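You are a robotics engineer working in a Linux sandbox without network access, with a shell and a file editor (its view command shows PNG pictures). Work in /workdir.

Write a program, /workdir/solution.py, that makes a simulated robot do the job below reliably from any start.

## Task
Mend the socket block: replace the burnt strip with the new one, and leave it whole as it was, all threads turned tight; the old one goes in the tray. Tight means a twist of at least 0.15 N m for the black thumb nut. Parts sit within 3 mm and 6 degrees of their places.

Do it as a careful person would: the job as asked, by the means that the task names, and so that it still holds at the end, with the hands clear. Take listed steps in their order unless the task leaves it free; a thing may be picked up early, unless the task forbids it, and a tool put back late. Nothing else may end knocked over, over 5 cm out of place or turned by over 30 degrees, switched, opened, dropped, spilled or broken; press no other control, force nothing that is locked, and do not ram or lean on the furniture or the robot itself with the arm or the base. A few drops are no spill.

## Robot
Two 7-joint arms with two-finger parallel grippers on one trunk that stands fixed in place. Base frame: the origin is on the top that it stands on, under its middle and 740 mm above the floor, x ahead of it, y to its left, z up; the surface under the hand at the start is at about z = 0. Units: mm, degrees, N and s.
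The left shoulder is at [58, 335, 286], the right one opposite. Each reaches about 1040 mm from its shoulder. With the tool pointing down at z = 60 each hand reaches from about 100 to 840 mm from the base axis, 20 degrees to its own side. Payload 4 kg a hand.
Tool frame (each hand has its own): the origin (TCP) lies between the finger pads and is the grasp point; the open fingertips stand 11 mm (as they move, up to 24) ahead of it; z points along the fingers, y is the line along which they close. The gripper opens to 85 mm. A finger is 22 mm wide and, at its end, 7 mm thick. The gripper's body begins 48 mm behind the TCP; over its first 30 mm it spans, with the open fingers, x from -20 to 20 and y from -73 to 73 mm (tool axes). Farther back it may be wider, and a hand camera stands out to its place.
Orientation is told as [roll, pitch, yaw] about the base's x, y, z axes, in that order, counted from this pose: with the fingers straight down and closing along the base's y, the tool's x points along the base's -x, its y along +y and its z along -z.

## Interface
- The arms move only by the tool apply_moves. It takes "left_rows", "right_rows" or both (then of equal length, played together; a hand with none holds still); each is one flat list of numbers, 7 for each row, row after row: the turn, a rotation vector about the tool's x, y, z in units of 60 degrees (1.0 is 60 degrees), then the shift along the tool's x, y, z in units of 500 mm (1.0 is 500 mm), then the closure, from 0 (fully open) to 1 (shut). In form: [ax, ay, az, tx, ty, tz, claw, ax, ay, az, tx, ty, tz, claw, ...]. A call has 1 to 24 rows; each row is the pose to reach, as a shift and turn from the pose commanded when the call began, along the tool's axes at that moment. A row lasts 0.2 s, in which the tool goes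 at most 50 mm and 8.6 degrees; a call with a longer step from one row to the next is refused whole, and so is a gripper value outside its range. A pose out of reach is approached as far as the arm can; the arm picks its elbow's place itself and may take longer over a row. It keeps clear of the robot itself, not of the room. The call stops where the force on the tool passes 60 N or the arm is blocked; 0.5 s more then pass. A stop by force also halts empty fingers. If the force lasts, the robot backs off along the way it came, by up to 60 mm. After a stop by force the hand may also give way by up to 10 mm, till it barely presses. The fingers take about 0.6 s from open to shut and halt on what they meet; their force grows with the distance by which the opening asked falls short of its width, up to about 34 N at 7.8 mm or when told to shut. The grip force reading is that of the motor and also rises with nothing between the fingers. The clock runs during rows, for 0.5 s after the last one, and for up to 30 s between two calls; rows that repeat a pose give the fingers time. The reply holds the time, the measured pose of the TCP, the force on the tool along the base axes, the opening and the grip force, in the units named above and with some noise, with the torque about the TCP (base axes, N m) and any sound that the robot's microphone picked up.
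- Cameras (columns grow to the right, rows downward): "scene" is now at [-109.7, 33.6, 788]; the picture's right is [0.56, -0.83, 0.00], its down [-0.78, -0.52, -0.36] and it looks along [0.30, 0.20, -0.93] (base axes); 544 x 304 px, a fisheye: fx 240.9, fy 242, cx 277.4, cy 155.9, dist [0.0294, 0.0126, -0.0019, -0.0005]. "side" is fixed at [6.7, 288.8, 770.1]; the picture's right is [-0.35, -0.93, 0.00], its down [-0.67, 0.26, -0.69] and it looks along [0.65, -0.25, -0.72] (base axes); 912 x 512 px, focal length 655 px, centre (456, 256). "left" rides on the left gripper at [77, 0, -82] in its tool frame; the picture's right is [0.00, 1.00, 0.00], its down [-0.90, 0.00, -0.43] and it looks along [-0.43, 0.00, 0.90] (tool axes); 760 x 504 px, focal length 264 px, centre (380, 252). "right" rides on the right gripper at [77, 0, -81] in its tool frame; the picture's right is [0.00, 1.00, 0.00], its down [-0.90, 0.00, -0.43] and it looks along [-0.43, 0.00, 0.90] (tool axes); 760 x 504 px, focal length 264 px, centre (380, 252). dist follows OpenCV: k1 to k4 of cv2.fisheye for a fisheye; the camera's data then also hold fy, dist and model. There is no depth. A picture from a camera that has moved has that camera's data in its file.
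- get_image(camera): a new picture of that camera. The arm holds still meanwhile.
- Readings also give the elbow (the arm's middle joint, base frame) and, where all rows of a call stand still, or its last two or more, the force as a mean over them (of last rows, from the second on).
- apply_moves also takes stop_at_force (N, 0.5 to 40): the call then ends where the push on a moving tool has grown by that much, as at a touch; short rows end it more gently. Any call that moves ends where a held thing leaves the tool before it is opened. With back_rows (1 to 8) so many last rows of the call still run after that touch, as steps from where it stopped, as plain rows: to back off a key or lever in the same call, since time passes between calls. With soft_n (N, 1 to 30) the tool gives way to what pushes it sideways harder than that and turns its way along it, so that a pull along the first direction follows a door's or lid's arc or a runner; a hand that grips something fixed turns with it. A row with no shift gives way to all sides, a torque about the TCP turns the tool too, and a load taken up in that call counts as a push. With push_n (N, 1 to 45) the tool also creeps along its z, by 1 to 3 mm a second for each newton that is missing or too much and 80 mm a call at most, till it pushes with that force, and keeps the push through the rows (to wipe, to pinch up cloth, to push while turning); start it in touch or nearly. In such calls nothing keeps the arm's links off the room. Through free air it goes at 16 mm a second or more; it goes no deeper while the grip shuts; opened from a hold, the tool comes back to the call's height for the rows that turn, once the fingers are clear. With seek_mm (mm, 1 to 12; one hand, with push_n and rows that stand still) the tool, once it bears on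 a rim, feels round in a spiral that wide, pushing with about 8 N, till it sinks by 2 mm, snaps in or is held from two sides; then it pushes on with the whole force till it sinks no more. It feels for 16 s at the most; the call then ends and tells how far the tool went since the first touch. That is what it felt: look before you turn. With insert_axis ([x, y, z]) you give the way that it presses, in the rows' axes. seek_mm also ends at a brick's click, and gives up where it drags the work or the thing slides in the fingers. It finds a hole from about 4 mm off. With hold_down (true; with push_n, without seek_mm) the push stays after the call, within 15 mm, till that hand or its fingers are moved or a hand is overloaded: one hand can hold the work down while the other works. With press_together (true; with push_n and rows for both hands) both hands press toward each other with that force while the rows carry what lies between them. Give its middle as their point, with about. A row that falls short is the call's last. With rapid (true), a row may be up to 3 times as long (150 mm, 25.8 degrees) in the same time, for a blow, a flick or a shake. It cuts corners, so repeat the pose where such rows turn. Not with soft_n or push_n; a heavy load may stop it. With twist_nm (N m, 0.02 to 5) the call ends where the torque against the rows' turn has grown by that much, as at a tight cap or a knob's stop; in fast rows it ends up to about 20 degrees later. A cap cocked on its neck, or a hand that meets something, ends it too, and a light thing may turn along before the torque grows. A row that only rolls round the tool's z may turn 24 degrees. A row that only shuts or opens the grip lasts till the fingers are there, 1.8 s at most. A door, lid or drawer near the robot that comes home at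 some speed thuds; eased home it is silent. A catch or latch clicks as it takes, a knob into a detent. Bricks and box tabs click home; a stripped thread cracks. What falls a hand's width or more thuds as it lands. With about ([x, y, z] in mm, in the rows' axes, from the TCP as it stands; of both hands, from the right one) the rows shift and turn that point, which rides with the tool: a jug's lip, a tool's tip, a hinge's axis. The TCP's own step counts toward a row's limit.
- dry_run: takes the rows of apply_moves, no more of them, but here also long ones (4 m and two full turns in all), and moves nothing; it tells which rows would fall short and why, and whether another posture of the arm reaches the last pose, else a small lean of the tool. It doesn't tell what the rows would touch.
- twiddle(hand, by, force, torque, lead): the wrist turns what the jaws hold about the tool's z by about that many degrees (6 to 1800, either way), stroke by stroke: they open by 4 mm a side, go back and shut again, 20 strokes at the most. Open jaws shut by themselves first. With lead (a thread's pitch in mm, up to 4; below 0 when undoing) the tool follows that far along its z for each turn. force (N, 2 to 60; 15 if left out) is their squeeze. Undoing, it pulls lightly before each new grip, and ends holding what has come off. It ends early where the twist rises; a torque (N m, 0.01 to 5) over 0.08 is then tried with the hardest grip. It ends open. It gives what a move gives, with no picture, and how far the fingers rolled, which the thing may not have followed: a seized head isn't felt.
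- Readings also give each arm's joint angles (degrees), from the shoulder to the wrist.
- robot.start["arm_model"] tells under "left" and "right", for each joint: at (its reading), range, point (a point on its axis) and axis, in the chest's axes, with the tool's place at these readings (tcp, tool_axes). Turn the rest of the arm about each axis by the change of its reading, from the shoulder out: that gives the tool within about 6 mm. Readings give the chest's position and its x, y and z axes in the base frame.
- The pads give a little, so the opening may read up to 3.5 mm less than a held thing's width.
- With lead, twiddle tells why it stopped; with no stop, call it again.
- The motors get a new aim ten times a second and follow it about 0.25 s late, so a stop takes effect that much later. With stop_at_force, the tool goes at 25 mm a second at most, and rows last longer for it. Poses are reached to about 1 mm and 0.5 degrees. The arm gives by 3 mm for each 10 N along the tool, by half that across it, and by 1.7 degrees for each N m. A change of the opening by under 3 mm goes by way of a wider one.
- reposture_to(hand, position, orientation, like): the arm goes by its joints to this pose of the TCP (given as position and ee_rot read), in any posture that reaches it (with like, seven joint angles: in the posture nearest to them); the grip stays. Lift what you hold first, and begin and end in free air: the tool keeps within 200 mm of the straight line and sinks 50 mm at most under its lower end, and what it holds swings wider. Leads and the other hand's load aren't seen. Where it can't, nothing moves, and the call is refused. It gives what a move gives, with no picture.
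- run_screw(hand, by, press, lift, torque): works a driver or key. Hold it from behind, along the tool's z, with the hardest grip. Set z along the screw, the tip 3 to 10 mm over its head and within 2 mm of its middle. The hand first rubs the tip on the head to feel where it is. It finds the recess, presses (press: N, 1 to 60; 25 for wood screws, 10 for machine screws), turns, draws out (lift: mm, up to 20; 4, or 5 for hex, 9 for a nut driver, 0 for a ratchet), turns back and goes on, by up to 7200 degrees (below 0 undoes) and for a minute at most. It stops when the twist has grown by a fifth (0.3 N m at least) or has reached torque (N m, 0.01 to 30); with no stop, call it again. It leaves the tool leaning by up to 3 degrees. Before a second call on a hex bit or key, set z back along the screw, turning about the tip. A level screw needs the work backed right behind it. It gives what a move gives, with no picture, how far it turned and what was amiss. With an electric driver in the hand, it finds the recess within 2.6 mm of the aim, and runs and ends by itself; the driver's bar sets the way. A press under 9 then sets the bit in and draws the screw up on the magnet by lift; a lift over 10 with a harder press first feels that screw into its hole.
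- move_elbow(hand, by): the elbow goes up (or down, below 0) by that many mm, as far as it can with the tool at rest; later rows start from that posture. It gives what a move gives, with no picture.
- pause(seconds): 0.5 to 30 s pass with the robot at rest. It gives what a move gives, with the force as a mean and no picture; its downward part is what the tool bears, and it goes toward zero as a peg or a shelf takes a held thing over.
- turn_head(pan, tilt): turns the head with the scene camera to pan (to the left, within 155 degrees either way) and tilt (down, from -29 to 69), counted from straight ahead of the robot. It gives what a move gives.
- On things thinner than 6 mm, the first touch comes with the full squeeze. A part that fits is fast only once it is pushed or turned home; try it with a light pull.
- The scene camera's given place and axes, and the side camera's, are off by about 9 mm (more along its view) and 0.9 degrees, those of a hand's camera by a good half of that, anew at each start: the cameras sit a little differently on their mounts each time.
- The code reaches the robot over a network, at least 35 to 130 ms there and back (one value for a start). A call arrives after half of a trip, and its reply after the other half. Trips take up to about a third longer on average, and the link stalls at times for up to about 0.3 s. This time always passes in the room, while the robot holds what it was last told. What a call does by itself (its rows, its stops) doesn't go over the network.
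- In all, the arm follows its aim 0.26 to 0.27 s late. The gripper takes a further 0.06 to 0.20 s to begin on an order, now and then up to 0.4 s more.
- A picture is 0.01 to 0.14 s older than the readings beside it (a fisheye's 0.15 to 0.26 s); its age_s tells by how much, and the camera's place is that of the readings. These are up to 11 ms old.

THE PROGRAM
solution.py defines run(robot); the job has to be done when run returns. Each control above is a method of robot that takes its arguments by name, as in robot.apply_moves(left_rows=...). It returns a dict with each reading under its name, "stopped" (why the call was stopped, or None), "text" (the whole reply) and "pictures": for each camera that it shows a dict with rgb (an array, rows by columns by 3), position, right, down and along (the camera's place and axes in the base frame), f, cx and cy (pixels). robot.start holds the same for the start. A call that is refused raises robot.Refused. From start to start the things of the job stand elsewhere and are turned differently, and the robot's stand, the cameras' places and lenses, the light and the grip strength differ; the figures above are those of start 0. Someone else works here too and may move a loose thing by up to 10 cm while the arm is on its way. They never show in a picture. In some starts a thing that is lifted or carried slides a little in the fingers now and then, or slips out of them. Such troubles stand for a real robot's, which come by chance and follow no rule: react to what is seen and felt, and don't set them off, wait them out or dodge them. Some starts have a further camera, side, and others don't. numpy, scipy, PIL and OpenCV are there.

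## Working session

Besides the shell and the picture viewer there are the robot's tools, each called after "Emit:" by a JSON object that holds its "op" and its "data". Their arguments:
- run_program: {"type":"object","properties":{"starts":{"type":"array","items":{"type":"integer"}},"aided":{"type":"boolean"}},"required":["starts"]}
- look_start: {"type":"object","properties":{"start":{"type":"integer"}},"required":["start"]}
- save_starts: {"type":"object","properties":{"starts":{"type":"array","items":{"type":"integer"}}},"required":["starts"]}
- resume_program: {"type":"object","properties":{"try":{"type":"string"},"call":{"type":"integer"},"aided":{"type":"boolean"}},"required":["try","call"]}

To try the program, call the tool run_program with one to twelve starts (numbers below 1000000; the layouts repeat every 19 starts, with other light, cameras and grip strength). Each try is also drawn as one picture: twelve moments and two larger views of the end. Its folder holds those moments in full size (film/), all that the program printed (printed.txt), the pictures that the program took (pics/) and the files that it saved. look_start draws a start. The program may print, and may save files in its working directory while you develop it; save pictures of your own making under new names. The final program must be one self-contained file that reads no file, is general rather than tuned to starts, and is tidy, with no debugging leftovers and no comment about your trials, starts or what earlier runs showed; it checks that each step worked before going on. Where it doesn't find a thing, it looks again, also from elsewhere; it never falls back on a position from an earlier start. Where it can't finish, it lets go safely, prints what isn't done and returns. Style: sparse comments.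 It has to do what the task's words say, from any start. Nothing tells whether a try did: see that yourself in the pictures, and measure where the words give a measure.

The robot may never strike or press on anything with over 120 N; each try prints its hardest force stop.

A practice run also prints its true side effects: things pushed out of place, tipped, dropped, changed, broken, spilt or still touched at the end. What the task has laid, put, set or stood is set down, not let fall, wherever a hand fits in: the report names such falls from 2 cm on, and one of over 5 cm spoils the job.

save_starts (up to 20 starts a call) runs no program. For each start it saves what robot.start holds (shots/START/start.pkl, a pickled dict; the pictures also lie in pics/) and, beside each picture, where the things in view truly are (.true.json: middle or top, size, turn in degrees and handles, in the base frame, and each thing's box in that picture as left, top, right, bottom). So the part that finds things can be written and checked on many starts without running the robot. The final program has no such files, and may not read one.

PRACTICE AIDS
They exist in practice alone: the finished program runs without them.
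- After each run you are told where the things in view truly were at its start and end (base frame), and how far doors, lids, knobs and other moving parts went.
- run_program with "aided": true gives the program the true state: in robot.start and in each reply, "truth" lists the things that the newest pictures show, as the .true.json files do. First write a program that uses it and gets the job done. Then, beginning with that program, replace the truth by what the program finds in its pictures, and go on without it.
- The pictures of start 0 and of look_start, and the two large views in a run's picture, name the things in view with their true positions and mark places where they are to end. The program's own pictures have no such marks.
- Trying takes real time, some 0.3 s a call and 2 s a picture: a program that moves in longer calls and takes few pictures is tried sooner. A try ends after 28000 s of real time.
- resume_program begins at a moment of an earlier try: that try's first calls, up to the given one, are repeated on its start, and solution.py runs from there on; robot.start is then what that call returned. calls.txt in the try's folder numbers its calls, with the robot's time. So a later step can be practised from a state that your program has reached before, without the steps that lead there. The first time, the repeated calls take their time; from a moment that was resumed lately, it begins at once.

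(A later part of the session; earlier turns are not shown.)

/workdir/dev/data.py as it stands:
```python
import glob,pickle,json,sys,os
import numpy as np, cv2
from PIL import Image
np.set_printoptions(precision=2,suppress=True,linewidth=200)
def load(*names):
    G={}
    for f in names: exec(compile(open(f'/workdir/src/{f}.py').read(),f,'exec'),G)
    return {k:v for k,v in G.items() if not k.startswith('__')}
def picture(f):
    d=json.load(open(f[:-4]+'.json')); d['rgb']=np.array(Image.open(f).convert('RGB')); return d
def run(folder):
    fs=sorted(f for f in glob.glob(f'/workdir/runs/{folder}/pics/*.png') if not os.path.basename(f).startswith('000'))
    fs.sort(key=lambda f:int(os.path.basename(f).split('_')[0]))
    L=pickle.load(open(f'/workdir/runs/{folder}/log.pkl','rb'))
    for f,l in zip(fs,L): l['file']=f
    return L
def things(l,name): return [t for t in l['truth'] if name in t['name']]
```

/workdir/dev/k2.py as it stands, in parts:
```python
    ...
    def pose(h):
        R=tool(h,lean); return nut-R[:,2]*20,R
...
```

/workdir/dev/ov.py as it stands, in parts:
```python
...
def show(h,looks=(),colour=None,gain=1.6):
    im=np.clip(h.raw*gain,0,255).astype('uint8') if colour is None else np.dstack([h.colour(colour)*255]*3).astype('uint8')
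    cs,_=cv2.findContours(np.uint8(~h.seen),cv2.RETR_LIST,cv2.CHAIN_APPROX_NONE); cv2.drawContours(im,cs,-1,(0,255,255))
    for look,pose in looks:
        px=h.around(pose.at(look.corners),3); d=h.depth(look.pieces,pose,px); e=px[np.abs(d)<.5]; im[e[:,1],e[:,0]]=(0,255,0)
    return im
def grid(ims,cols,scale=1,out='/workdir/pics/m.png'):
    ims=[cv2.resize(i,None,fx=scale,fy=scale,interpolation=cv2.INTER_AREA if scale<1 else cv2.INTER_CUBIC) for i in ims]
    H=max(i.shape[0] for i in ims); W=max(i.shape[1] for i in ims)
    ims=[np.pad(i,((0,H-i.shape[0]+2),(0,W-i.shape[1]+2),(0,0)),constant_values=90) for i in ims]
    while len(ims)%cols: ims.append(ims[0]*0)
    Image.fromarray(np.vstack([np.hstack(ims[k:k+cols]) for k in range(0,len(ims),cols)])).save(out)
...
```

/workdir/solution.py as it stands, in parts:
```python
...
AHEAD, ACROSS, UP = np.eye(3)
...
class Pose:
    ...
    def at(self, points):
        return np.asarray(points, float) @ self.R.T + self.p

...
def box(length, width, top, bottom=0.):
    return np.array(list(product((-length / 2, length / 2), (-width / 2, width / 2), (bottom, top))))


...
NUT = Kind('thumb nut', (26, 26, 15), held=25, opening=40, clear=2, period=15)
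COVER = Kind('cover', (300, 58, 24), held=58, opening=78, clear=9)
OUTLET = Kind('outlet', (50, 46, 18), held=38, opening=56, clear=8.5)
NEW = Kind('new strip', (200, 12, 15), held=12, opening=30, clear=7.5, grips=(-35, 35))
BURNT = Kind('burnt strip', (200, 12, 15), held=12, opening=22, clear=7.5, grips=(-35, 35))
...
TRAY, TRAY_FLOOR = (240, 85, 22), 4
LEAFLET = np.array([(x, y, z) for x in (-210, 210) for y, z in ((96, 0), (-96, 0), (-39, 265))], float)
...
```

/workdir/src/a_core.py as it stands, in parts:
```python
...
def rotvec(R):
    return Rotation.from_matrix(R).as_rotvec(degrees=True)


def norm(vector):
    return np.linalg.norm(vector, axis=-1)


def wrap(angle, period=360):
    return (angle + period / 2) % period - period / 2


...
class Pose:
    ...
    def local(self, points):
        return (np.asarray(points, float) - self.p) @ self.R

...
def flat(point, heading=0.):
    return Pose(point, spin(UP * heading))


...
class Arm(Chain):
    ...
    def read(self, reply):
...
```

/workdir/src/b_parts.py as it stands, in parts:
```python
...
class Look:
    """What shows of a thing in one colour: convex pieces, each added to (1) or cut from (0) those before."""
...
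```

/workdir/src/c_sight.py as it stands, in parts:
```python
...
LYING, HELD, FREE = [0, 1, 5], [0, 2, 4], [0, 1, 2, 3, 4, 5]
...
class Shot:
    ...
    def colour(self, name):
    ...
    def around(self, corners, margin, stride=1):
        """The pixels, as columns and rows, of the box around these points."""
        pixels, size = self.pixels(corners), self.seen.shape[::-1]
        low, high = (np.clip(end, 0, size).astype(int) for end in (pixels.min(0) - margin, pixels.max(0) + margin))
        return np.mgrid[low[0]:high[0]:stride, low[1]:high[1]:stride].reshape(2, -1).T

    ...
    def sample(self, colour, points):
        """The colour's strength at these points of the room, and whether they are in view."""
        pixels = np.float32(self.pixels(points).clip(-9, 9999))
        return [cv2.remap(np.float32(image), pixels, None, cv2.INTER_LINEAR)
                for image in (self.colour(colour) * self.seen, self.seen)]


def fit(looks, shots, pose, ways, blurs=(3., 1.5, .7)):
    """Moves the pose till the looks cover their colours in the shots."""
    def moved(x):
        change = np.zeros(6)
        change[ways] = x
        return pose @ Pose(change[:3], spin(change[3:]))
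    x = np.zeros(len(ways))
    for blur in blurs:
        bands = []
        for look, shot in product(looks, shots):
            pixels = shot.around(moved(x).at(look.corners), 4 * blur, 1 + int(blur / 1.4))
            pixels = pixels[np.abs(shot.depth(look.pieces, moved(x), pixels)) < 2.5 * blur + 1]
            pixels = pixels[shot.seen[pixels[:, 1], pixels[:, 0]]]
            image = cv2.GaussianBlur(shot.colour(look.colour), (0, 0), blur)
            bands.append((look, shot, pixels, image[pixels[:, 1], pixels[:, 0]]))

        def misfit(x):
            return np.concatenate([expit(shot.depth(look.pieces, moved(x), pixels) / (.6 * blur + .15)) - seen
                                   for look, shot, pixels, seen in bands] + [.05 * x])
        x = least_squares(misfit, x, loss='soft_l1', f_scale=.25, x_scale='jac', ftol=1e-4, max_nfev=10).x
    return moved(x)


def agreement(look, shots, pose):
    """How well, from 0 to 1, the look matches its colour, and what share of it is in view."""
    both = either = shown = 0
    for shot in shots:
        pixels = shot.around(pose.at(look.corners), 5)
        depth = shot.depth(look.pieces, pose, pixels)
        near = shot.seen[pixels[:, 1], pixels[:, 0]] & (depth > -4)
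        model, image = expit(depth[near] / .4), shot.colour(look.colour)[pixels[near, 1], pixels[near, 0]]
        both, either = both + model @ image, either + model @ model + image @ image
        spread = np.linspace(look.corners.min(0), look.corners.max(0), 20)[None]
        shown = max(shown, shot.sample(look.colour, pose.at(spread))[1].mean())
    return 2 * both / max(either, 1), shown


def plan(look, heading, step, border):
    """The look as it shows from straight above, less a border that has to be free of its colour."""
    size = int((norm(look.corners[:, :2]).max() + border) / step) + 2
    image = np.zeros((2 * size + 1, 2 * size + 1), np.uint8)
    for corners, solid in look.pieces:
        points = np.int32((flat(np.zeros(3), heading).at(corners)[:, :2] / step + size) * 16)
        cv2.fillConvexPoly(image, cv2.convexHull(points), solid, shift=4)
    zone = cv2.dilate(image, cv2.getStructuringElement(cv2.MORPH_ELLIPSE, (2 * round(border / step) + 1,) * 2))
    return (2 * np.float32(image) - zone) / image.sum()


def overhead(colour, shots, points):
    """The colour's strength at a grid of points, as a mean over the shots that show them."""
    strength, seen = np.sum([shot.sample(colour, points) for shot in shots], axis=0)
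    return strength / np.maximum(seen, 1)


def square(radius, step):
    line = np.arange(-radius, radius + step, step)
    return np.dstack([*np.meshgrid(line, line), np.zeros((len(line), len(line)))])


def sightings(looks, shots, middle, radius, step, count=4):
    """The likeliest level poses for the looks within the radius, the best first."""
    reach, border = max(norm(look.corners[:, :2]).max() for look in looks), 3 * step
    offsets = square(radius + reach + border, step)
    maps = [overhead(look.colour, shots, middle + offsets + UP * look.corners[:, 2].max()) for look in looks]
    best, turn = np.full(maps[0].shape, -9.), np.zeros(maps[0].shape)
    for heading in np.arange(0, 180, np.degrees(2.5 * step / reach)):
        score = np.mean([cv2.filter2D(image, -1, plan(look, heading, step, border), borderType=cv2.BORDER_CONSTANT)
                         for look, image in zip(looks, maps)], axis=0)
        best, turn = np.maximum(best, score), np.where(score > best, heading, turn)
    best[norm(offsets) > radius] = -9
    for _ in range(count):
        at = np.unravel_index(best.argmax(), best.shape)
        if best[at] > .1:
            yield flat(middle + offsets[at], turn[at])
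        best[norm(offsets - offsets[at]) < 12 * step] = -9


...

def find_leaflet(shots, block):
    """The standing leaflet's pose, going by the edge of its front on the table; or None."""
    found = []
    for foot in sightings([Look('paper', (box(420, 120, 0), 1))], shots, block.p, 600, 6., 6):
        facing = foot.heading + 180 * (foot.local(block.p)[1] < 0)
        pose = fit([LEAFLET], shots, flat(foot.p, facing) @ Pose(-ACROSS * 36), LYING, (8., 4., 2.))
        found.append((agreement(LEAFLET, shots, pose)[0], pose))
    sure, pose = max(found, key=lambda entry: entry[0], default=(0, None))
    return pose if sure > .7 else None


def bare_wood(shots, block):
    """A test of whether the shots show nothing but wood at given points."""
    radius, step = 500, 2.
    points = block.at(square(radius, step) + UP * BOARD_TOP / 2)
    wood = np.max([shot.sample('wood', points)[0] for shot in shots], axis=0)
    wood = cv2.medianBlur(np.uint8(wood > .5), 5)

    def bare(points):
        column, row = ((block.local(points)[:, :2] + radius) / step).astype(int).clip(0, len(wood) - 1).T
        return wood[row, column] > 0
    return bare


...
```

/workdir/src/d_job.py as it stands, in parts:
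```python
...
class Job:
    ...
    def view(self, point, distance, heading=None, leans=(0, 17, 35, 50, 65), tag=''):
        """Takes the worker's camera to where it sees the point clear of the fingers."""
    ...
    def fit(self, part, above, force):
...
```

View /workdir/pics/m.png

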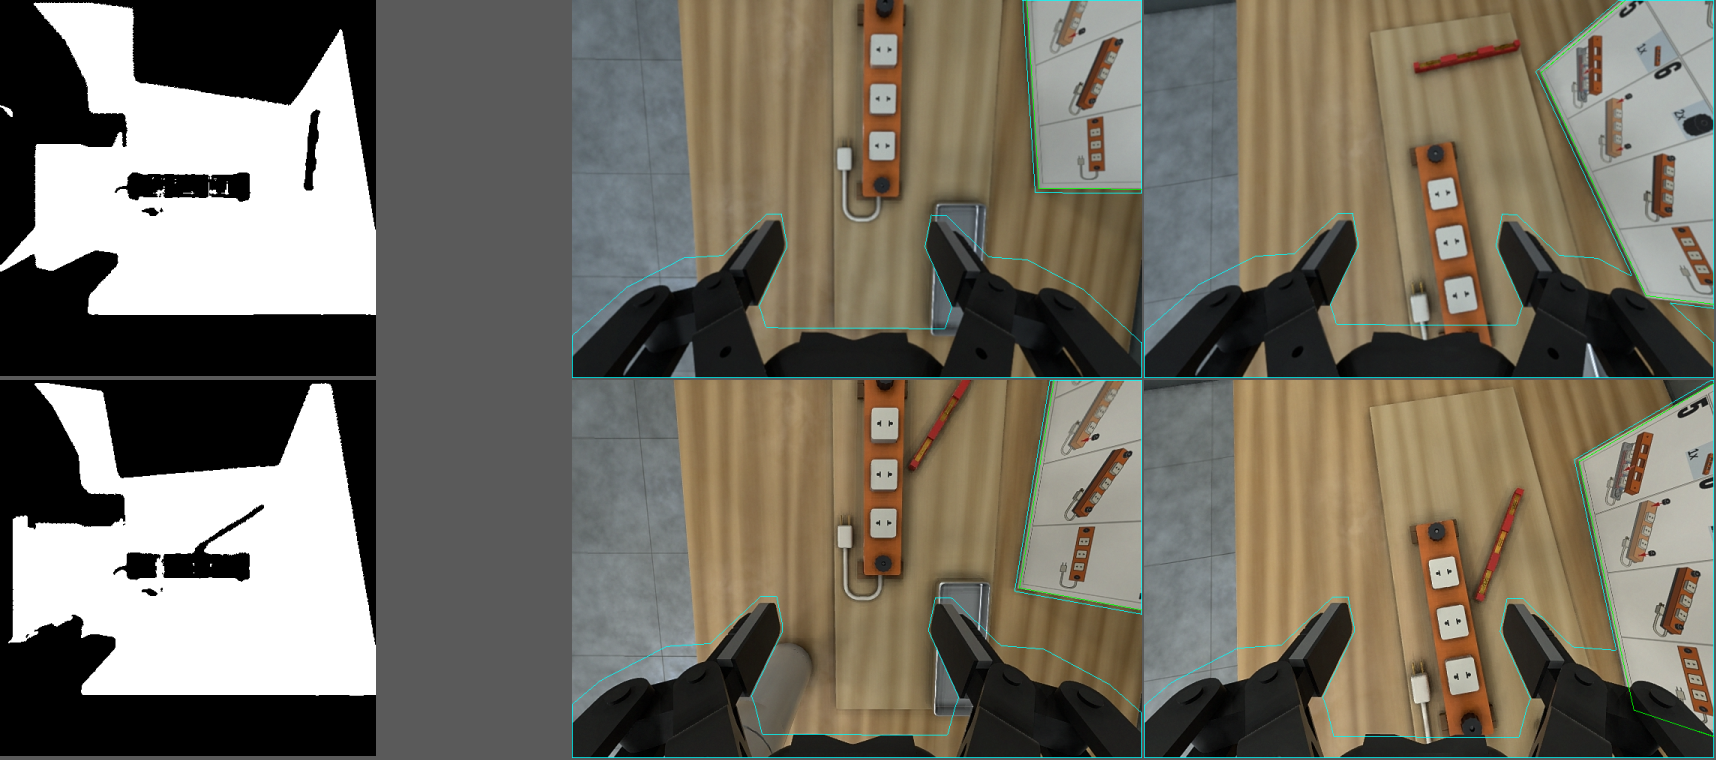

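```bash
cd /workdir/dev && python3 - <<'EOF'
import re
p='/workdir/src/c_sight.py'; s=open(p).read()
old=s[s.index('def agreement('):s.index('def plan(')]
new='''def agreement(look, shots, pose):
    """How well, from 0 to 1, the look and its border match the colour, and what share of it is in view."""
    pairs, shown = [], 0
    for shot in shots:
        pixels = shot.around(pose.at(look.corners), 5)
        depth = shot.depth(look.pieces, pose, pixels)
        near = shot.seen[pixels[:, 1], pixels[:, 0]] & (depth > -4)
        pairs.append((expit(depth[near] / .4), shot.colour(look.colour)[pixels[near, 1], pixels[near, 0]]))
        spread = np.linspace(look.corners.min(0), look.corners.max(0), 20)[None]
        shown = max(shown, shot.sample(look.colour, pose.at(spread))[1].mean())
    pairs = np.hstack(pairs)
    inside, outside = (2 * a @ b / max(a @ a + b @ b, 1) for a, b in (pairs, 1 - pairs))
    return min(inside, outside + .15), shown


'''
s=s.replace(old,new)
s=s.replace("    return (2 * np.float32(image) - zone) / image.sum()\n","    return np.float32(image / image.sum() - (zone - image) / min(image.sum(), (zone - image).sum()))\n")
open(p,'w').write(s)
EOF
python3 t5.py; python3 t3.py 2>&1 | cut -c1-150 | tail -50
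python3 - <<'EOF'
import glob,json,numpy as np
for n in range(19):
    T={}
    for f in glob.glob(f'/workdir/shots/{n}/pics/*.true.json'):
        for t in json.load(open(f))['things']:
            if 'centre' in t: T[t['name']]=t
    c=[t for k,t in T.items() if 'block cover' in k][0]; h=np.radians(45 if c['centre'][1]>300 else 0)
    out=[]
    for k,t in T.items():
        if any(w in k for w in ('tray','new','leaflet')):
            d=np.array(t['centre'][:2])-c['centre'][:2]; out.append('%s (%.0f %.0f z%.0f yaw %.0f)'%(k[:12],d@[np.cos(h),np.sin(h)],d@[-np.sin(h),np.cos(h)],t['foot_top_z'][0],(t['yaw']-np.degrees(h)+90)%180-90))
    print(n,c['centre'][:2],*sorted(out))
EOF
```

```text
rough (array([1.58, 0.3 , 0.  ]), np.float64(-0.3831463794564911)) 2.138723850250244
[0.25 4.84 0.26] [ 0.45  0.12 -0.45] [-1.19  0.03  0.29] 0.07794723703712236 (12, np.float64(0.1032677836344363)) 1.0465600490570068
leaflet None [739.0, -283.0, 133.0] -171.0 [420.0, 193.0, 265.0] 1.7655274868011475
tray (array([ 643.84, -229.02,   10.29]), np.float64(8.152664801165315)) [372.0, -68.0, 21.0] -180.0 7.44543981552124
new (array([974.27, -22.9 ,  10.29]), np.float64(-85.03845932885883)) [973.0, -22.0, 18.0] 95.0 13.190838098526001
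rough (array([1.61, 0.92, 0.  ]), np.float64(44.66147095272726)) 3.3244271278381348
[0.97 2.45 7.94] [-0.47 -0.18 -0.29] [-0.45 -0.51 -0.31] 44.990182712991356 (12, np.float64(0.08391364057372)) 4.281877279281616
leaflet None [684.0, 203.0, 133.0] -140.0 [420.0, 193.0, 265.0] 2.6421475410461426
tray (array([ -2.38, 306.57,   9.69]), np.float64(23.32237479929603)) [311.0, 144.0, 21.0] -135.0 7.243124961853027
new (array([561.67, 444.96,   9.69]), np.float64(12.94248186426627)) [562.0, 445.0, 18.0] -167.0 12.906442165374756
31 before setting outlet      truth [ 2.41  0.   30.79] 0 fit [ 0.89 -0.36 30.62] pitch 0.00 agree 0.98 1.00
35 lifted burnt strip         truth [35.5  0.  32.9] 2 fit [33.25  0.   35.27] pitch 2.69 agree 0.96 0.85
36 before setting burnt strip truth [34.79  0.   32.82] 1 fit [33.34  0.   34.73] pitch 1.93 agree 0.98 0.85
39 lifted new strip           truth [36.03 -0.   33.67] 0 fit [33.92 -0.02 36.6 ] pitch 1.04 agree 0.92 0.85
40 before seating new strip   truth [36.16  0.   34.04] 0 fit [34.33  0.01 32.29] pitch -1.42 agree 0.90 0.85
43 lifted outlet              truth [ 0.15  0.   31.5 ] 0 fit [-0.7  -0.12 30.84] pitch 0.00 agree 0.97 1.00
44 before seating outlet      truth [ 0.54  0.   31.7 ] 0 fit [-0.4  -0.21 30.39] pitch 0.00 agree 0.97 1.00
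47 lifted outlet              truth [-0.75  0.   31.1 ] 0 fit [-1.66  0.06 30.53] pitch 0.00 agree 0.97 1.00
48 before seating outlet      truth [-0.84 -0.   31.6 ] 0 fit [-2.   -0.36 30.76] pitch 0.00 agree 0.97 1.00
51 lifted outlet              truth [ 0.34  0.   31.3 ] 0 fit [-0.25 -0.03 30.4 ] pitch 0.00 agree 0.97 1.00
52 before seating outlet      truth [ 0.65  0.   31.2 ] 0 fit [-0.48 -0.17 30.09] pitch 0.00 agree 0.97 1.00
55 lifted outlet              truth [-0.08  0.   32.  ] 0 fit [-0.89  0.08 31.46] pitch 0.00 agree 0.97 1.00
56 before seating outlet      truth [ 0.42  0.   32.3 ] 0 fit [-0.91 -0.08 31.17] pitch 0.00 agree 0.97 1.00
60 lifted cover               truth [-0.  0. 29.] 0 fit [-1.27 -0.   29.03] pitch 0.12 agree 0.99 0.70
61 before seating cover       truth [-0.3  0.  29.2] 0 fit [-1.28  0.   29.35] pitch -0.06 agree 0.99 0.75
64 lifted thumb nut           truth [ 0.15  0.   26.7 ] 0 fit [ 1.22  0.   23.62] pitch 0.00 agree 0.99 0.76
65 before seating thumb nut   truth [ 0.1  0.  26.9] 0 fit [ 2.17  0.01 22.57] pitch 0.00 agree 0.98 0.75
67 lifted thumb nut           truth [-3.25  0.   29.92] 0 fit [-6.18  0.02 32.14] pitch 0.00 agree 0.86 0.82
68 before seating thumb nut   truth [-3.46  0.   29.95] 0 fit [-6.33  0.01 32.65] pitch 0.00 agree 0.90 0.83
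013_start30
 8 lifted thumb nut           truth [ 0.39  0.   26.4 ] 0 fit [-329.73   -1.31  401.9 ] pitch 0.00 agree 0.58 1.00
 9 before setting thumb nut   truth [ 0.49 -0.   26.4 ] 0 fit [ 0.73 -0.   25.17] pitch 0.00 agree 0.89 0.80
11 lifted thumb nut           truth [-0.09  0.   24.8 ] 1 fit [-61.78  -0.37  94.95] pitch 0.00 agree 0.60 1.00
12 before setting thumb nut   truth [-0.19  0.   25.2 ] 0 fit [ 0.34 -0.01 23.58] pitch 0.00 agree 0.98 0.85
14 lifted cover               truth [ 0.84  0.   28.5 ] 0 fit [ 0.57 -0.   29.19] pitch -0.45 agree 0.98 0.80
15 before setting cover       truth [ 1.24  0.   28.5 ] 0 fit [ 0.53 -0.   29.22] pitch -0.61 agree 0.98 0.80
21 lifted outlet              truth [ 2.32 -0.   32.39] 0 fit [ 1.94  0.37 30.78] pitch 0.00 agree 0.94 1.00
22 before setting outlet      truth [ 2.32 -0.   31.9 ] 0 fit [ 2.27  0.01 30.58] pitch 0.00 agree 0.94 1.00
24 lifted outlet              truth [ 1.4  -0.   32.71] 0 fit [ 1.58 -0.21 31.05] pitch 0.00 agree 0.94 1.00
25 before setting outlet      truth [ 1.38 -0.   31.91] 0 fit [ 1.78  0.09 30.9 ] pitch 0.00 agree 0.94 1.00
27 lifted outlet              truth [ 1.57  0.   32.6 ] 0 fit [ 1.84 -0.37 31.23] pitch 0.00 agree 0.94 1.00
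28 before setting outlet      truth [ 1.99 -0.   31.8 ] 0 fit [ 1.82  0.18 30.81] pitch 0.00 agree 0.94 1.00
32 lifted burnt strip         truth [35.43  0.   32.  ] 0 fit [34.27 -0.   33.66] pitch 2.21 agree 0.96 0.80
33 before setting burnt strip truth [34.96 -0.   32.72] 0 fit [34.31 -0.   33.49] pitch 1.90 agree 0.98 0.80
36 lifted new strip           truth [34.47  0.   31.92] 0 fit [33.8  -0.   33.26] pitch 0.53 agree 0.91 0.80
37 before seating new strip   truth [34.62 -0.   31.88] 1 fit [34.02  0.   30.73] pitch -0.19 agree 0.91 0.80
40 lifted outlet              truth [-1.04 -0.   31.  ] 0 fit [-0.71  0.1  29.68] pitch 0.00 agree 0.94 1.00
41 before seating outlet      truth [-0.92 -0.   30.4 ] 0 fit [-0.58 -0.14 29.48] pitch 0.00 agree 0.94 1.00
44 lifted outlet              truth [-0.16  0.   31.1 ] 0 fit [-0.06  0.07 30.38] pitch 0.00 agree 0.94 1.00
45 before seating outlet      truth [-0.17 -0.   31.5 ] 1 fit [ 0.49  0.38 30.43] pitch 0.00 agree 0.94 1.00
48 lifted outlet              truth [-1.18  0.   31.3 ] 0 fit [-0.8  -0.1  30.78] pitch 0.00 agree 0.94 1.00
49 before seating outlet      truth [-0.34 -0.   31.4 ] 0 fit [-0.64 -0.05 30.58] pitch 0.00 agree 0.94 1.00
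53 lifted cover               truth [-1.46  0.   29.  ] 0 fit [-1.6  -0.   29.73] pitch -0.55 agree 0.98 0.80
54 before seating cover       truth [-1.33 -0.   28.4 ] 0 fit [-1.64 -0.01 29.58] pitch -0.48 agree 0.98 0.80
57 lifted thumb nut           truth [ 0.26  0.   26.3 ] 1 fit [ 1.05  0.   25.4 ] pitch 0.00 agree 0.98 0.87
58 before seating thumb nut   truth [ 0.06  0.   26.5 ] 1 fit [ 0.46  0.01 25.53] pitch 0.00 agree 0.96 0.87
61 lifted thumb nut           truth [ 0.07  0.   26.  ] 1 fit [ 2.07 -0.01 23.44] pitch 0.00 agree 0.95 0.85
62 before seating thumb nut   truth [-0.15  0.   26.6 ] 1 fit [ 1.56 -0.01 24.09] pitch 0.00 agree 0.95 0.85
64 lifted thumb nut           truth [-0.5 -0.  25.8] 1 fit [-0.54  0.   24.58] pitch 0.00 agree 0.96 0.85
65 before seating thumb nut   truth [-0.87  0.   25.3 ] 1 fit [-0.23  0.   24.03] pitch 0.00 agree 0.98 0.84
0 [655.0, 70.0] new strip (318 -92 z10 yaw -85) socket block (84 -353 z0 yaw 9) tray (-283 -138 z10 yaw 0)
1 [655.0, 70.0] new strip (219 -140 z10 yaw -39) socket block (6 -335 z0 yaw -3) tray (-283 -138 z10 yaw 0)
2 [449.0, 477.0] new strip (218 -84 z10 yaw 22) socket block (33 -351 z0 yaw -5) tray (-282 -138 z10 yaw 0)
3 [555.0, 70.0] new strip (310 -212 z0 yaw -61) socket block (-14 -340 z0 yaw 7) tray (-283 -138 z10 yaw 0)
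4 [655.0, 70.0] new strip (217 -27 z10 yaw -78) socket block (-88 -355 z0 yaw 5) tray (-283 -138 z10 yaw 0)
5 [655.0, 70.0] new strip (173 -143 z10 yaw 0) socket block (-82 -355 z0 yaw 9) tray (-283 -138 z10 yaw 0)
6 [655.0, 70.0] new strip (271 -33 z10 yaw -59) socket block (-98 -354 z0 yaw 9) tray (-91 -118 z10 yaw -15)
7 [555.0, 70.0] new strip (252 -46 z10 yaw 57) socket block (9 -357 z0 yaw 2) tray (-283 -138 z10 yaw 0)
8 [655.0, 70.0] new strip (352 -131 z10 yaw 17) tray (-283 -138 z10 yaw 0)
9 [655.0, 70.0] new strip (267 -40 z10 yaw 63) socket block (51 -361 z0 yaw -4) tray (-283 -138 z10 yaw 0)
10 [655.0, 70.0] new strip (280 -56 z10 yaw -9) socket block (74 -358 z0 yaw 7) tray (-283 -138 z10 yaw 0)
11 [414.0, 442.0] new strip (107 -103 z10 yaw -32) socket block (22 -360 z0 yaw -5) tray (-284 -138 z10 yaw 0)
12 [655.0, 70.0] new strip (236 -7 z10 yaw -71) socket block (-62 -329 z0 yaw 3) tray (-283 -138 z10 yaw 0)
13 [655.0, 70.0] new strip (342 -177 z10 yaw -63) socket block (-3 -362 z0 yaw -4) tray (-283 -138 z10 yaw 0)
14 [655.0, 70.0] new strip (36 -168 z10 yaw -17) socket block (66 -349 z0 yaw 5) tray (-283 -138 z10 yaw 0)
15 [655.0, 70.0] new strip (351 -217 z0 yaw 49) socket block (18 -358 z0 yaw 6) tray (-283 -138 z10 yaw 0)
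16 [655.0, 70.0] new strip (338 -221 z0 yaw -19) socket block (-71 -355 z0 yaw -6) tray (-283 -138 z10 yaw 0)
17 [449.0, 477.0] new strip (226 -182 z10 yaw -4) socket block (-100 -360 z0 yaw 6) tray (-282 -138 z10 yaw 0)
18 [414.0, 442.0] new strip (57 -102 z10 yaw 33) socket block (-72 -355 z0 yaw 3) tray (-284 -138 z10 yaw 0)
```

```bash
cd /workdir/dev && cat > t6.py <<'EOF'
from ov import *
ims=[]
for s,hd,B in (('013_start19',0,(654,70,0)),('013_start30',45,(413.5,441.5,0))):
    L=run(s); shots=[shot(s,l) for l in L[:6]]; block=flat(B,hd)
    for foot in sightings([Look('paper', (box(420, 120, 0), 1))], shots, block.p, 600, 6., 6):
        facing = foot.heading + 180 * (foot.local(block.p)[1] < 0)
        pose = fit([LEAFLET], shots, flat(foot.p, facing) @ Pose(-ACROSS * 36), LYING, (8., 4., 2.))
        print(block.local(foot.p),wrap(foot.heading-hd,180),block.local(pose.p),pose.heading-hd,agreement(LEAFLET,shots,pose))
    pts=block.at(square(700,4.))
    ims+=[np.dstack([overhead(c,shots,pts)*255]*3).astype('uint8') for c in ('paper','grey')]
    ims+=[show(shots[1],(),'paper'),show(shots[0],(),'grey')]
grid(ims,4,.6)
EOF
python3 t6.py
```

```text
[ 189.6 -488.4    0. ] -14.726207698268666 [ 136.72 -441.21    0.  ] 17.891034581468688 (np.float64(0.3706902724994855), 0)
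[  33.6 -320.4    0. ] 3.9350902928983658 [  82.97 -359.11    0.  ] 8.768645575565841 (np.float64(0.5475554843740374), 0)
[ 297.6 -422.4    0. ] -69.81747179884579 [ 213.29 -454.16    0.  ] -261.11611093803333 (np.float64(0.4773784202014343), 0)
[  63.6 -434.4    0. ] 11.805270878695097 [  99.91 -433.93    0.  ] 22.307124426202734 (np.float64(0.32455263284955094), 0)
[ 267.6 -512.4    0. ] -22.596388284065426 [ 219.22 -456.78    0.  ] -22.003710199257 (np.float64(0.29479206243859757), np.float32(0.046875))
[ 177.6 -410.4    0. ] 11.805270878695097 [ 126.16 -423.25    0.  ] 23.33494840689592 (np.float64(0.3095427507427683), 0)
[ 191.76 -466.69    0.  ] -21.389458242609805 [  65.44 -402.16    0.  ] -24.511730573654617 (np.float64(0.37264984605131257), np.float32(0.2))
[ 123.88 -441.23    0.  ] -21.389458242609805 [  25.67 -369.41    0.  ] -5.7573541515284035 (np.float64(0.42741348752470454), np.float32(0.15))
[ 259.64 -492.15    0.  ] -21.389458242609805 [ 189.5  -511.02    0.  ] -28.6928690561639 (np.float64(0.39770350052597636), 0)
[   0.84 -436.99    0.  ] -5.649097071016342 [   5.44 -417.64    0.  ] -22.281309895138364 (np.float64(0.3240365618883583), np.float32(0.15))
[  -3.4  -305.47    0.  ] -1.7140067781179766 [  22.37 -367.76    0.  ] -4.727959286188025 (np.float64(0.49361857588130187), np.float32(0.15))
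[  68.73 -309.71    0.  ] -1.7140067781179766 [  22.38 -367.76    0.  ] -4.72779908448868 (np.float64(0.4938078792887537), np.float32(0.15))
```

View /workdir/pics/m.png

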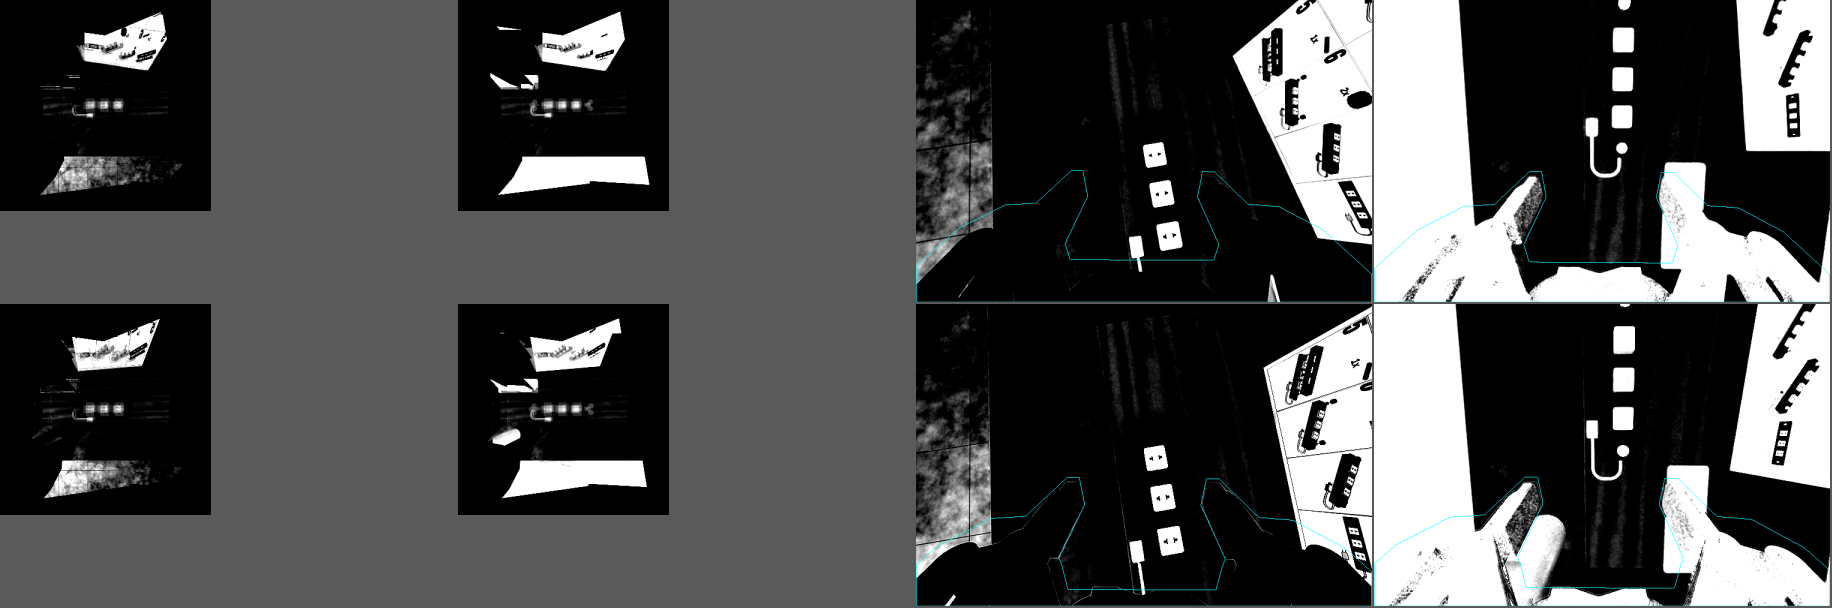

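```bash
cd /workdir/dev && python3 - <<'EOF'
p='/workdir/src/c_sight.py'; s=open(p).read()
old=s[s.index('def agreement('):s.index('def plan(')]
new='''def agreement(look, shots, pose):
    """How well, from 0 to 1, the look and its border match the colour, and what share of it is in view."""
    samples, shown = [], 0
    for shot in shots:
        pixels = shot.around(pose.at(look.corners), 5)
        depth = shot.depth(look.pieces, pose, pixels)
        near = shot.seen[pixels[:, 1], pixels[:, 0]] & (depth > -4)
        samples.append((depth[near], shot.colour(look.colour)[pixels[near, 1], pixels[near, 0]]))
        spread = np.linspace(look.corners.min(0), look.corners.max(0), 20)[None]
        shown = max(shown, shot.sample(look.colour, pose.at(spread))[1].mean())
    depth, image = np.hstack(samples)
    both = np.array([expit(depth / .4), image])
    inside, border = (2 * a @ b / max(a @ a + b @ b, 1) for a, b in (both, 1 - both[:, depth < 4]))
    return min(inside, border + .15), shown


'''
s=s.replace(old,new)
s=s.replace("def sightings(looks, shots, middle, radius, step, count=4):","def sightings(looks, shots, middle, radius, step, count=4, period=180):")
s=s.replace("for heading in np.arange(0, 180, np.degrees","for heading in np.arange(0, period, np.degrees")
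old=s[s.index('def find_leaflet('):s.index('def bare_wood(')]
new='''def find_leaflet(shots, block):
    """The standing leaflet's pose, going by the edge of its front on the table; or None."""
    edge = [Look(colour, (box(420, 36, 0) + ACROSS * v, 1)) for colour, v in (('paper', -18), ('wood', 18))]
    poses = [fit([LEAFLET], shots, foot @ Pose(-ACROSS * 96), LYING, (8., 4., 2.))
             for foot in sightings(edge, shots, block.p, 600, 6., period=360)]
    return max((pose for pose in poses if agreement(LEAFLET, shots, pose)[0] > .7),
               key=lambda pose: agreement(LEAFLET, shots, pose)[0], default=None)


'''
s=s.replace(old,new)
s=s.replace("x = least_squares(misfit, x, loss='soft_l1', f_scale=.25, x_scale='jac', ftol=1e-4, max_nfev=10).x",
"x = least_squares(misfit, x, bounds=(-50, 50), loss='soft_l1', f_scale=.25, x_scale='jac', ftol=1e-4,\n                          max_nfev=10).x")
open(p,'w').write(s)
EOF
cat > t6.py <<'EOF'
from ov import *
import time
def tp(t,h):
    yaw=h+wrap(t['yaw']-h,180); return flat([t['centre'][0],t['centre'][1],t['foot_top_z'][0]],yaw)
for s,hd,B in (('013_start19',0,(654,70,0)),('013_start30',45,(413.5,441.5,0))):
    L=run(s); shots=[shot(s,l) for l in L[:6]]; block=flat(B,hd)
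    edge = [Look(colour, (box(420, 36, 0) + ACROSS * v, 1)) for colour, v in (('paper', -18), ('wood', 18))]
    for foot in sightings(edge, shots, block.p, 600, 6., period=360):
        pose=fit([LEAFLET], shots, foot @ Pose(-ACROSS * 96), LYING, (8., 4., 2.))
        print(block.local(foot.p),wrap(foot.heading-hd),block.local(pose.p),pose.heading-hd,agreement(LEAFLET,shots,pose))
    # stereo pairs
    for name,K,ways in (('white outlet',OUTLET,FREE),('thumb nut',NUT,[0,1,2]),('block cover',COVER,FREE),('new strip',NEW,[0,1,2,4,5]),('burnt strip',BURNT,[0,1,2,4,5]),('tray',TRAY,[0,1,2,5])):
        n=0
        for i in range(len(L)-1):
            a,b=L[i],L[i+1]
            if any(l['cam']!='left' or l['tag'].startswith(('lifted','before','recover')) for l in (a,b)): continue
            for t in things(a,name):
                if not any(norm(np.array(t['centre'])-u['centre'])<1.5 for u in things(b,name)): continue
                P=tp(t,hd); hs=[shot(s,a),shot(s,b)]
                if min(agreement(K.marks[0],[h],P)[1] for h in hs)<.7 or max(norm(h.camera.p-P.p) for h in hs)>(330 if K.long else 260) or n>5: continue
                if agreement(K.marks[0],hs,fit(K.marks,hs,P,LYING))[0]<.5: continue
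                n+=1; t0=time.time()
                F=fit(K.looks if K is OUTLET else K.marks,hs,P.moved((1,-1,4)),ways)
                print('%-12s %2d'%(name,i),P.p,'d',F.p-P.p,'rot',rotvec(P.R.T@F.R),'agree %.2f'%agreement(K.marks[0],hs,F)[0],'base %.0f'%norm(hs[0].camera.p-hs[1].camera.p),'t %.1f'%(time.time()-t0))
EOF
python3 t6.py
```

```text
[  80.94 -261.06    0.  ] 8.06742791356686 [  82.97 -359.11    0.  ] 8.768752514505593 (np.float64(0.935640683369258), 0)
[-63.06 338.94   0.  ] -178.48287194474585 [-99.68 458.52   0.  ] -172.3354122440016 (np.float64(0.7037501522529781), 0)
[   8.94 -273.06    0.  ] 8.06742791356686 [  71.92 -361.17    0.  ] 8.829566501141827 (np.float64(0.9293371783004473), 0)
[ 152.94 -249.06    0.  ] 8.06742791356686 [ 117.34 -354.21    0.  ] 8.641265075862918 (np.float64(0.9121658468913028), 0)
white outlet  2 [725.  70.  34.] d [-1.32 -0.08 -0.58] rot [-1.06  0.67 -0.14] agree 0.96 base 60 t 0.2
white outlet  2 [655.  70.  34.] d [-1.47 -0.26 -0.98] rot [-2.47  0.22  0.04] agree 0.94 base 60 t 0.3
white outlet  2 [585.  70.  34.] d [-1.28  0.18 -0.39] rot [-0.79 -0.69  0.02] agree 0.96 base 60 t 0.2
white outlet  3 [725.  70.  34.] d [-1.6  -0.27 -0.27] rot [-1.12  1.16 -0.12] agree 0.96 base 65 t 0.2
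white outlet  3 [655.  70.  34.] d [-1.24 -0.46 -0.51] rot [-2.63 -0.88  0.09] agree 0.93 base 65 t 0.2
white outlet  3 [585.  70.  34.] d [-1.07  0.05  0.02] rot [-0.89 -0.77  0.03] agree 0.95 base 65 t 0.2
thumb nut     2 [786.  70.  42.] d [-1.12 -0.13 -0.58] rot [0. 0. 0.] agree 0.98 base 60 t 0.1
thumb nut     3 [524.  70.  42.] d [-0.97  0.12  0.18] rot [0. 0. 0.] agree 0.97 base 65 t 0.1
thumb nut     4 [524.  70.  42.] d [-1.14  0.43 -0.2 ] rot [0. 0. 0.] agree 0.98 base 66 t 0.1
thumb nut     9 [786.  70.  42.] d [-1.09  0.05 -1.57] rot [0. 0. 0.] agree 0.96 base 133 t 0.1
block cover   1 [655.  70.  18.] d [-2.27 -0.03  5.89] rot [-0.32  2.06 -0.11] agree 0.93 base 119 t 0.4
block cover   2 [655.  70.  18.] d [-1.34  0.56  1.  ] rot [ 1.2   0.24 -0.08] agree 0.90 base 60 t 0.7
block cover   3 [655.  70.  18.] d [-0.83  0.52  1.32] rot [ 1.55 -0.   -0.13] agree 0.90 base 65 t 0.5
block cover   4 [655.  70.  18.] d [-0.97 -0.1   1.06] rot [-0.26  0.01 -0.08] agree 0.91 base 66 t 0.8
block cover   9 [655.  70.  18.] d [-1.68 -0.29  4.56] rot [-0.24  1.67  0.16] agree 0.91 base 133 t 0.4
new strip    19 [702. -38.  10.] d [-1.5  -0.99 -0.47] rot [-0.    0.05  0.02] agree 0.94 base 101 t 0.6
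new strip    20 [702. -38.  10.] d [-1.51 -1.75 -1.46] rot [ 0.    0.63 -0.23] agree 0.95 base 71 t 0.8
new strip    33 [702. -38.  10.] d [-0.93 -1.43 -2.08] rot [-0.   -0.62  0.4 ] agree 0.94 base 20 t 0.6
new strip    37 [702. -38.  10.] d [-0.96 -0.12 -0.02] rot [0.   0.13 0.06] agree 0.94 base 116 t 0.5
new strip    45 [657.  84.  18.] d [-2.12  1.17  0.5 ] rot [0.   1.27 0.25] agree 0.85 base 151 t 0.8
new strip    58 [657.  84.  18.] d [-1.62  0.68 -2.33] rot [0.   0.14 0.06] agree 0.78 base 218 t 0.6
burnt strip  33 [656.  84.  18.] d [-1.62  0.01  2.04] rot [ 0.    0.09 -0.11] agree 0.92 base 20 t 0.2
[  21.12 -271.53    0.  ] -4.662860432165729 [  22.37 -367.76    0.  ] -4.728136988319335 (np.float64(0.9157860564549107), np.float32(0.15))
[-80.7  339.41   0.  ] -179.11201842012812 [-123.64  445.9     0.  ] -173.50460084018408 (np.float64(0.8223735891420307), 0)
[ -76.46 -258.8     0.  ] -4.662860432165729 [ -34.81 -363.26    0.  ] -4.7738494368805675 (np.float64(0.8860073681354989), np.float32(0.2))
[  93.25 -275.77    0.  ] -4.662860432165729 [  35.46 -369.22    0.  ] -4.917363192428979 (np.float64(0.9082627911932943), np.float32(0.15))
white outlet  2 [463. 491.  34.] d [-0.04 -0.41  0.36] rot [-0.97  0.43 -0.1 ] agree 0.93 base 61 t 0.2
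white outlet  2 [414. 442.  34.] d [-0.4  -0.98 -0.08] rot [-1.95  0.39  0.26] agree 0.92 base 61 t 0.3
white outlet  2 [364. 392.  34.] d [ 0.41 -0.06  0.08] rot [-1.43 -0.92  0.16] agree 0.92 base 61 t 0.2
white outlet  3 [463. 491.  34.] d [ 0.02 -0.06 -0.  ] rot [-0.71  0.06 -0.03] agree 0.94 base 63 t 0.3
white outlet  3 [414. 442.  34.] d [-0.42 -0.6  -0.36] rot [-1.37 -0.65  0.19] agree 0.92 base 63 t 0.2
white outlet  3 [364. 392.  34.] d [-0.23 -0.19 -0.41] rot [-0.76 -0.41  0.19] agree 0.92 base 63 t 0.2
thumb nut     2 [506. 534.  42.] d [-0.02 -0.22  0.46] rot [0. 0. 0.] agree 0.98 base 61 t 0.1
thumb nut     3 [321. 349.  42.] d [-1.21 -1.06 -0.82] rot [0. 0. 0.] agree 0.97 base 63 t 0.1
thumb nut     4 [321. 349.  42.] d [-0.06  0.03 -0.13] rot [0. 0. 0.] agree 0.98 base 64 t 0.1
thumb nut     5 [506. 534.  42.] d [0.32 0.31 0.21] rot [0. 0. 0.] agree 0.97 base 214 t 0.1
thumb nut     6 [506. 534.  42.] d [-0.1   0.1  -1.83] rot [0. 0. 0.] agree 0.97 base 133 t 0.1
block cover   1 [414. 442.  18.] d [-1.03 -1.31  4.18] rot [-0.48  1.2  -0.07] agree 0.91 base 121 t 0.5
block cover   2 [414. 442.  18.] d [-1.01 -0.29  1.02] rot [2.08 0.1  0.03] agree 0.89 base 61 t 0.6
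block cover   3 [414. 442.  18.] d [-0.64  0.13  1.09] rot [2.02 0.1  0.05] agree 0.90 base 63 t 0.8
block cover   4 [414. 442.  18.] d [-0.01 -0.42  1.14] rot [-0.87 -0.14  0.07] agree 0.91 base 64 t 0.6
block cover   5 [414. 442.  18.] d [-0.33 -0.74  0.82] rot [-0.74 -0.21  0.09] agree 0.90 base 214 t 0.7
block cover   6 [414. 442.  18.] d [-0.74 -0.27  0.96] rot [ 1.15 -0.16 -0.01] agree 0.89 base 133 t 0.5
new strip     5 [562. 445.  10.] d [-0.29 -0.26  0.68] rot [0.   0.03 0.01] agree 0.92 base 214 t 0.5
new strip     6 [562. 445.  10.] d [-0.51 -0.35 -0.07] rot [-0.   -0.1   0.05] agree 0.93 base 133 t 0.4
new strip    16 [562. 445.  10.] d [ 1.04 -1.27 -2.46] rot [ 0.   -0.35  0.14] agree 0.93 base 99 t 0.5
new strip    30 [562. 446.  10.] d [ 3.12 -1.28 -4.93] rot [ 0.   -2.2   0.49] agree 0.94 base 21 t 0.5
new strip    34 [562. 446.  10.] d [ 0.89 -0.95 -1.05] rot [ 0.   -0.76  0.14] agree 0.95 base 155 t 0.5
new strip    42 [404. 450.  18.] d [-1.28 -0.29 -0.17] rot [0.   0.78 0.44] agree 0.86 base 152 t 0.8
burnt strip  30 [404. 453.  18.] d [ 0.07 -0.45  2.41] rot [ 0.   -0.07 -0.09] agree 0.89 base 21 t 0.4
```

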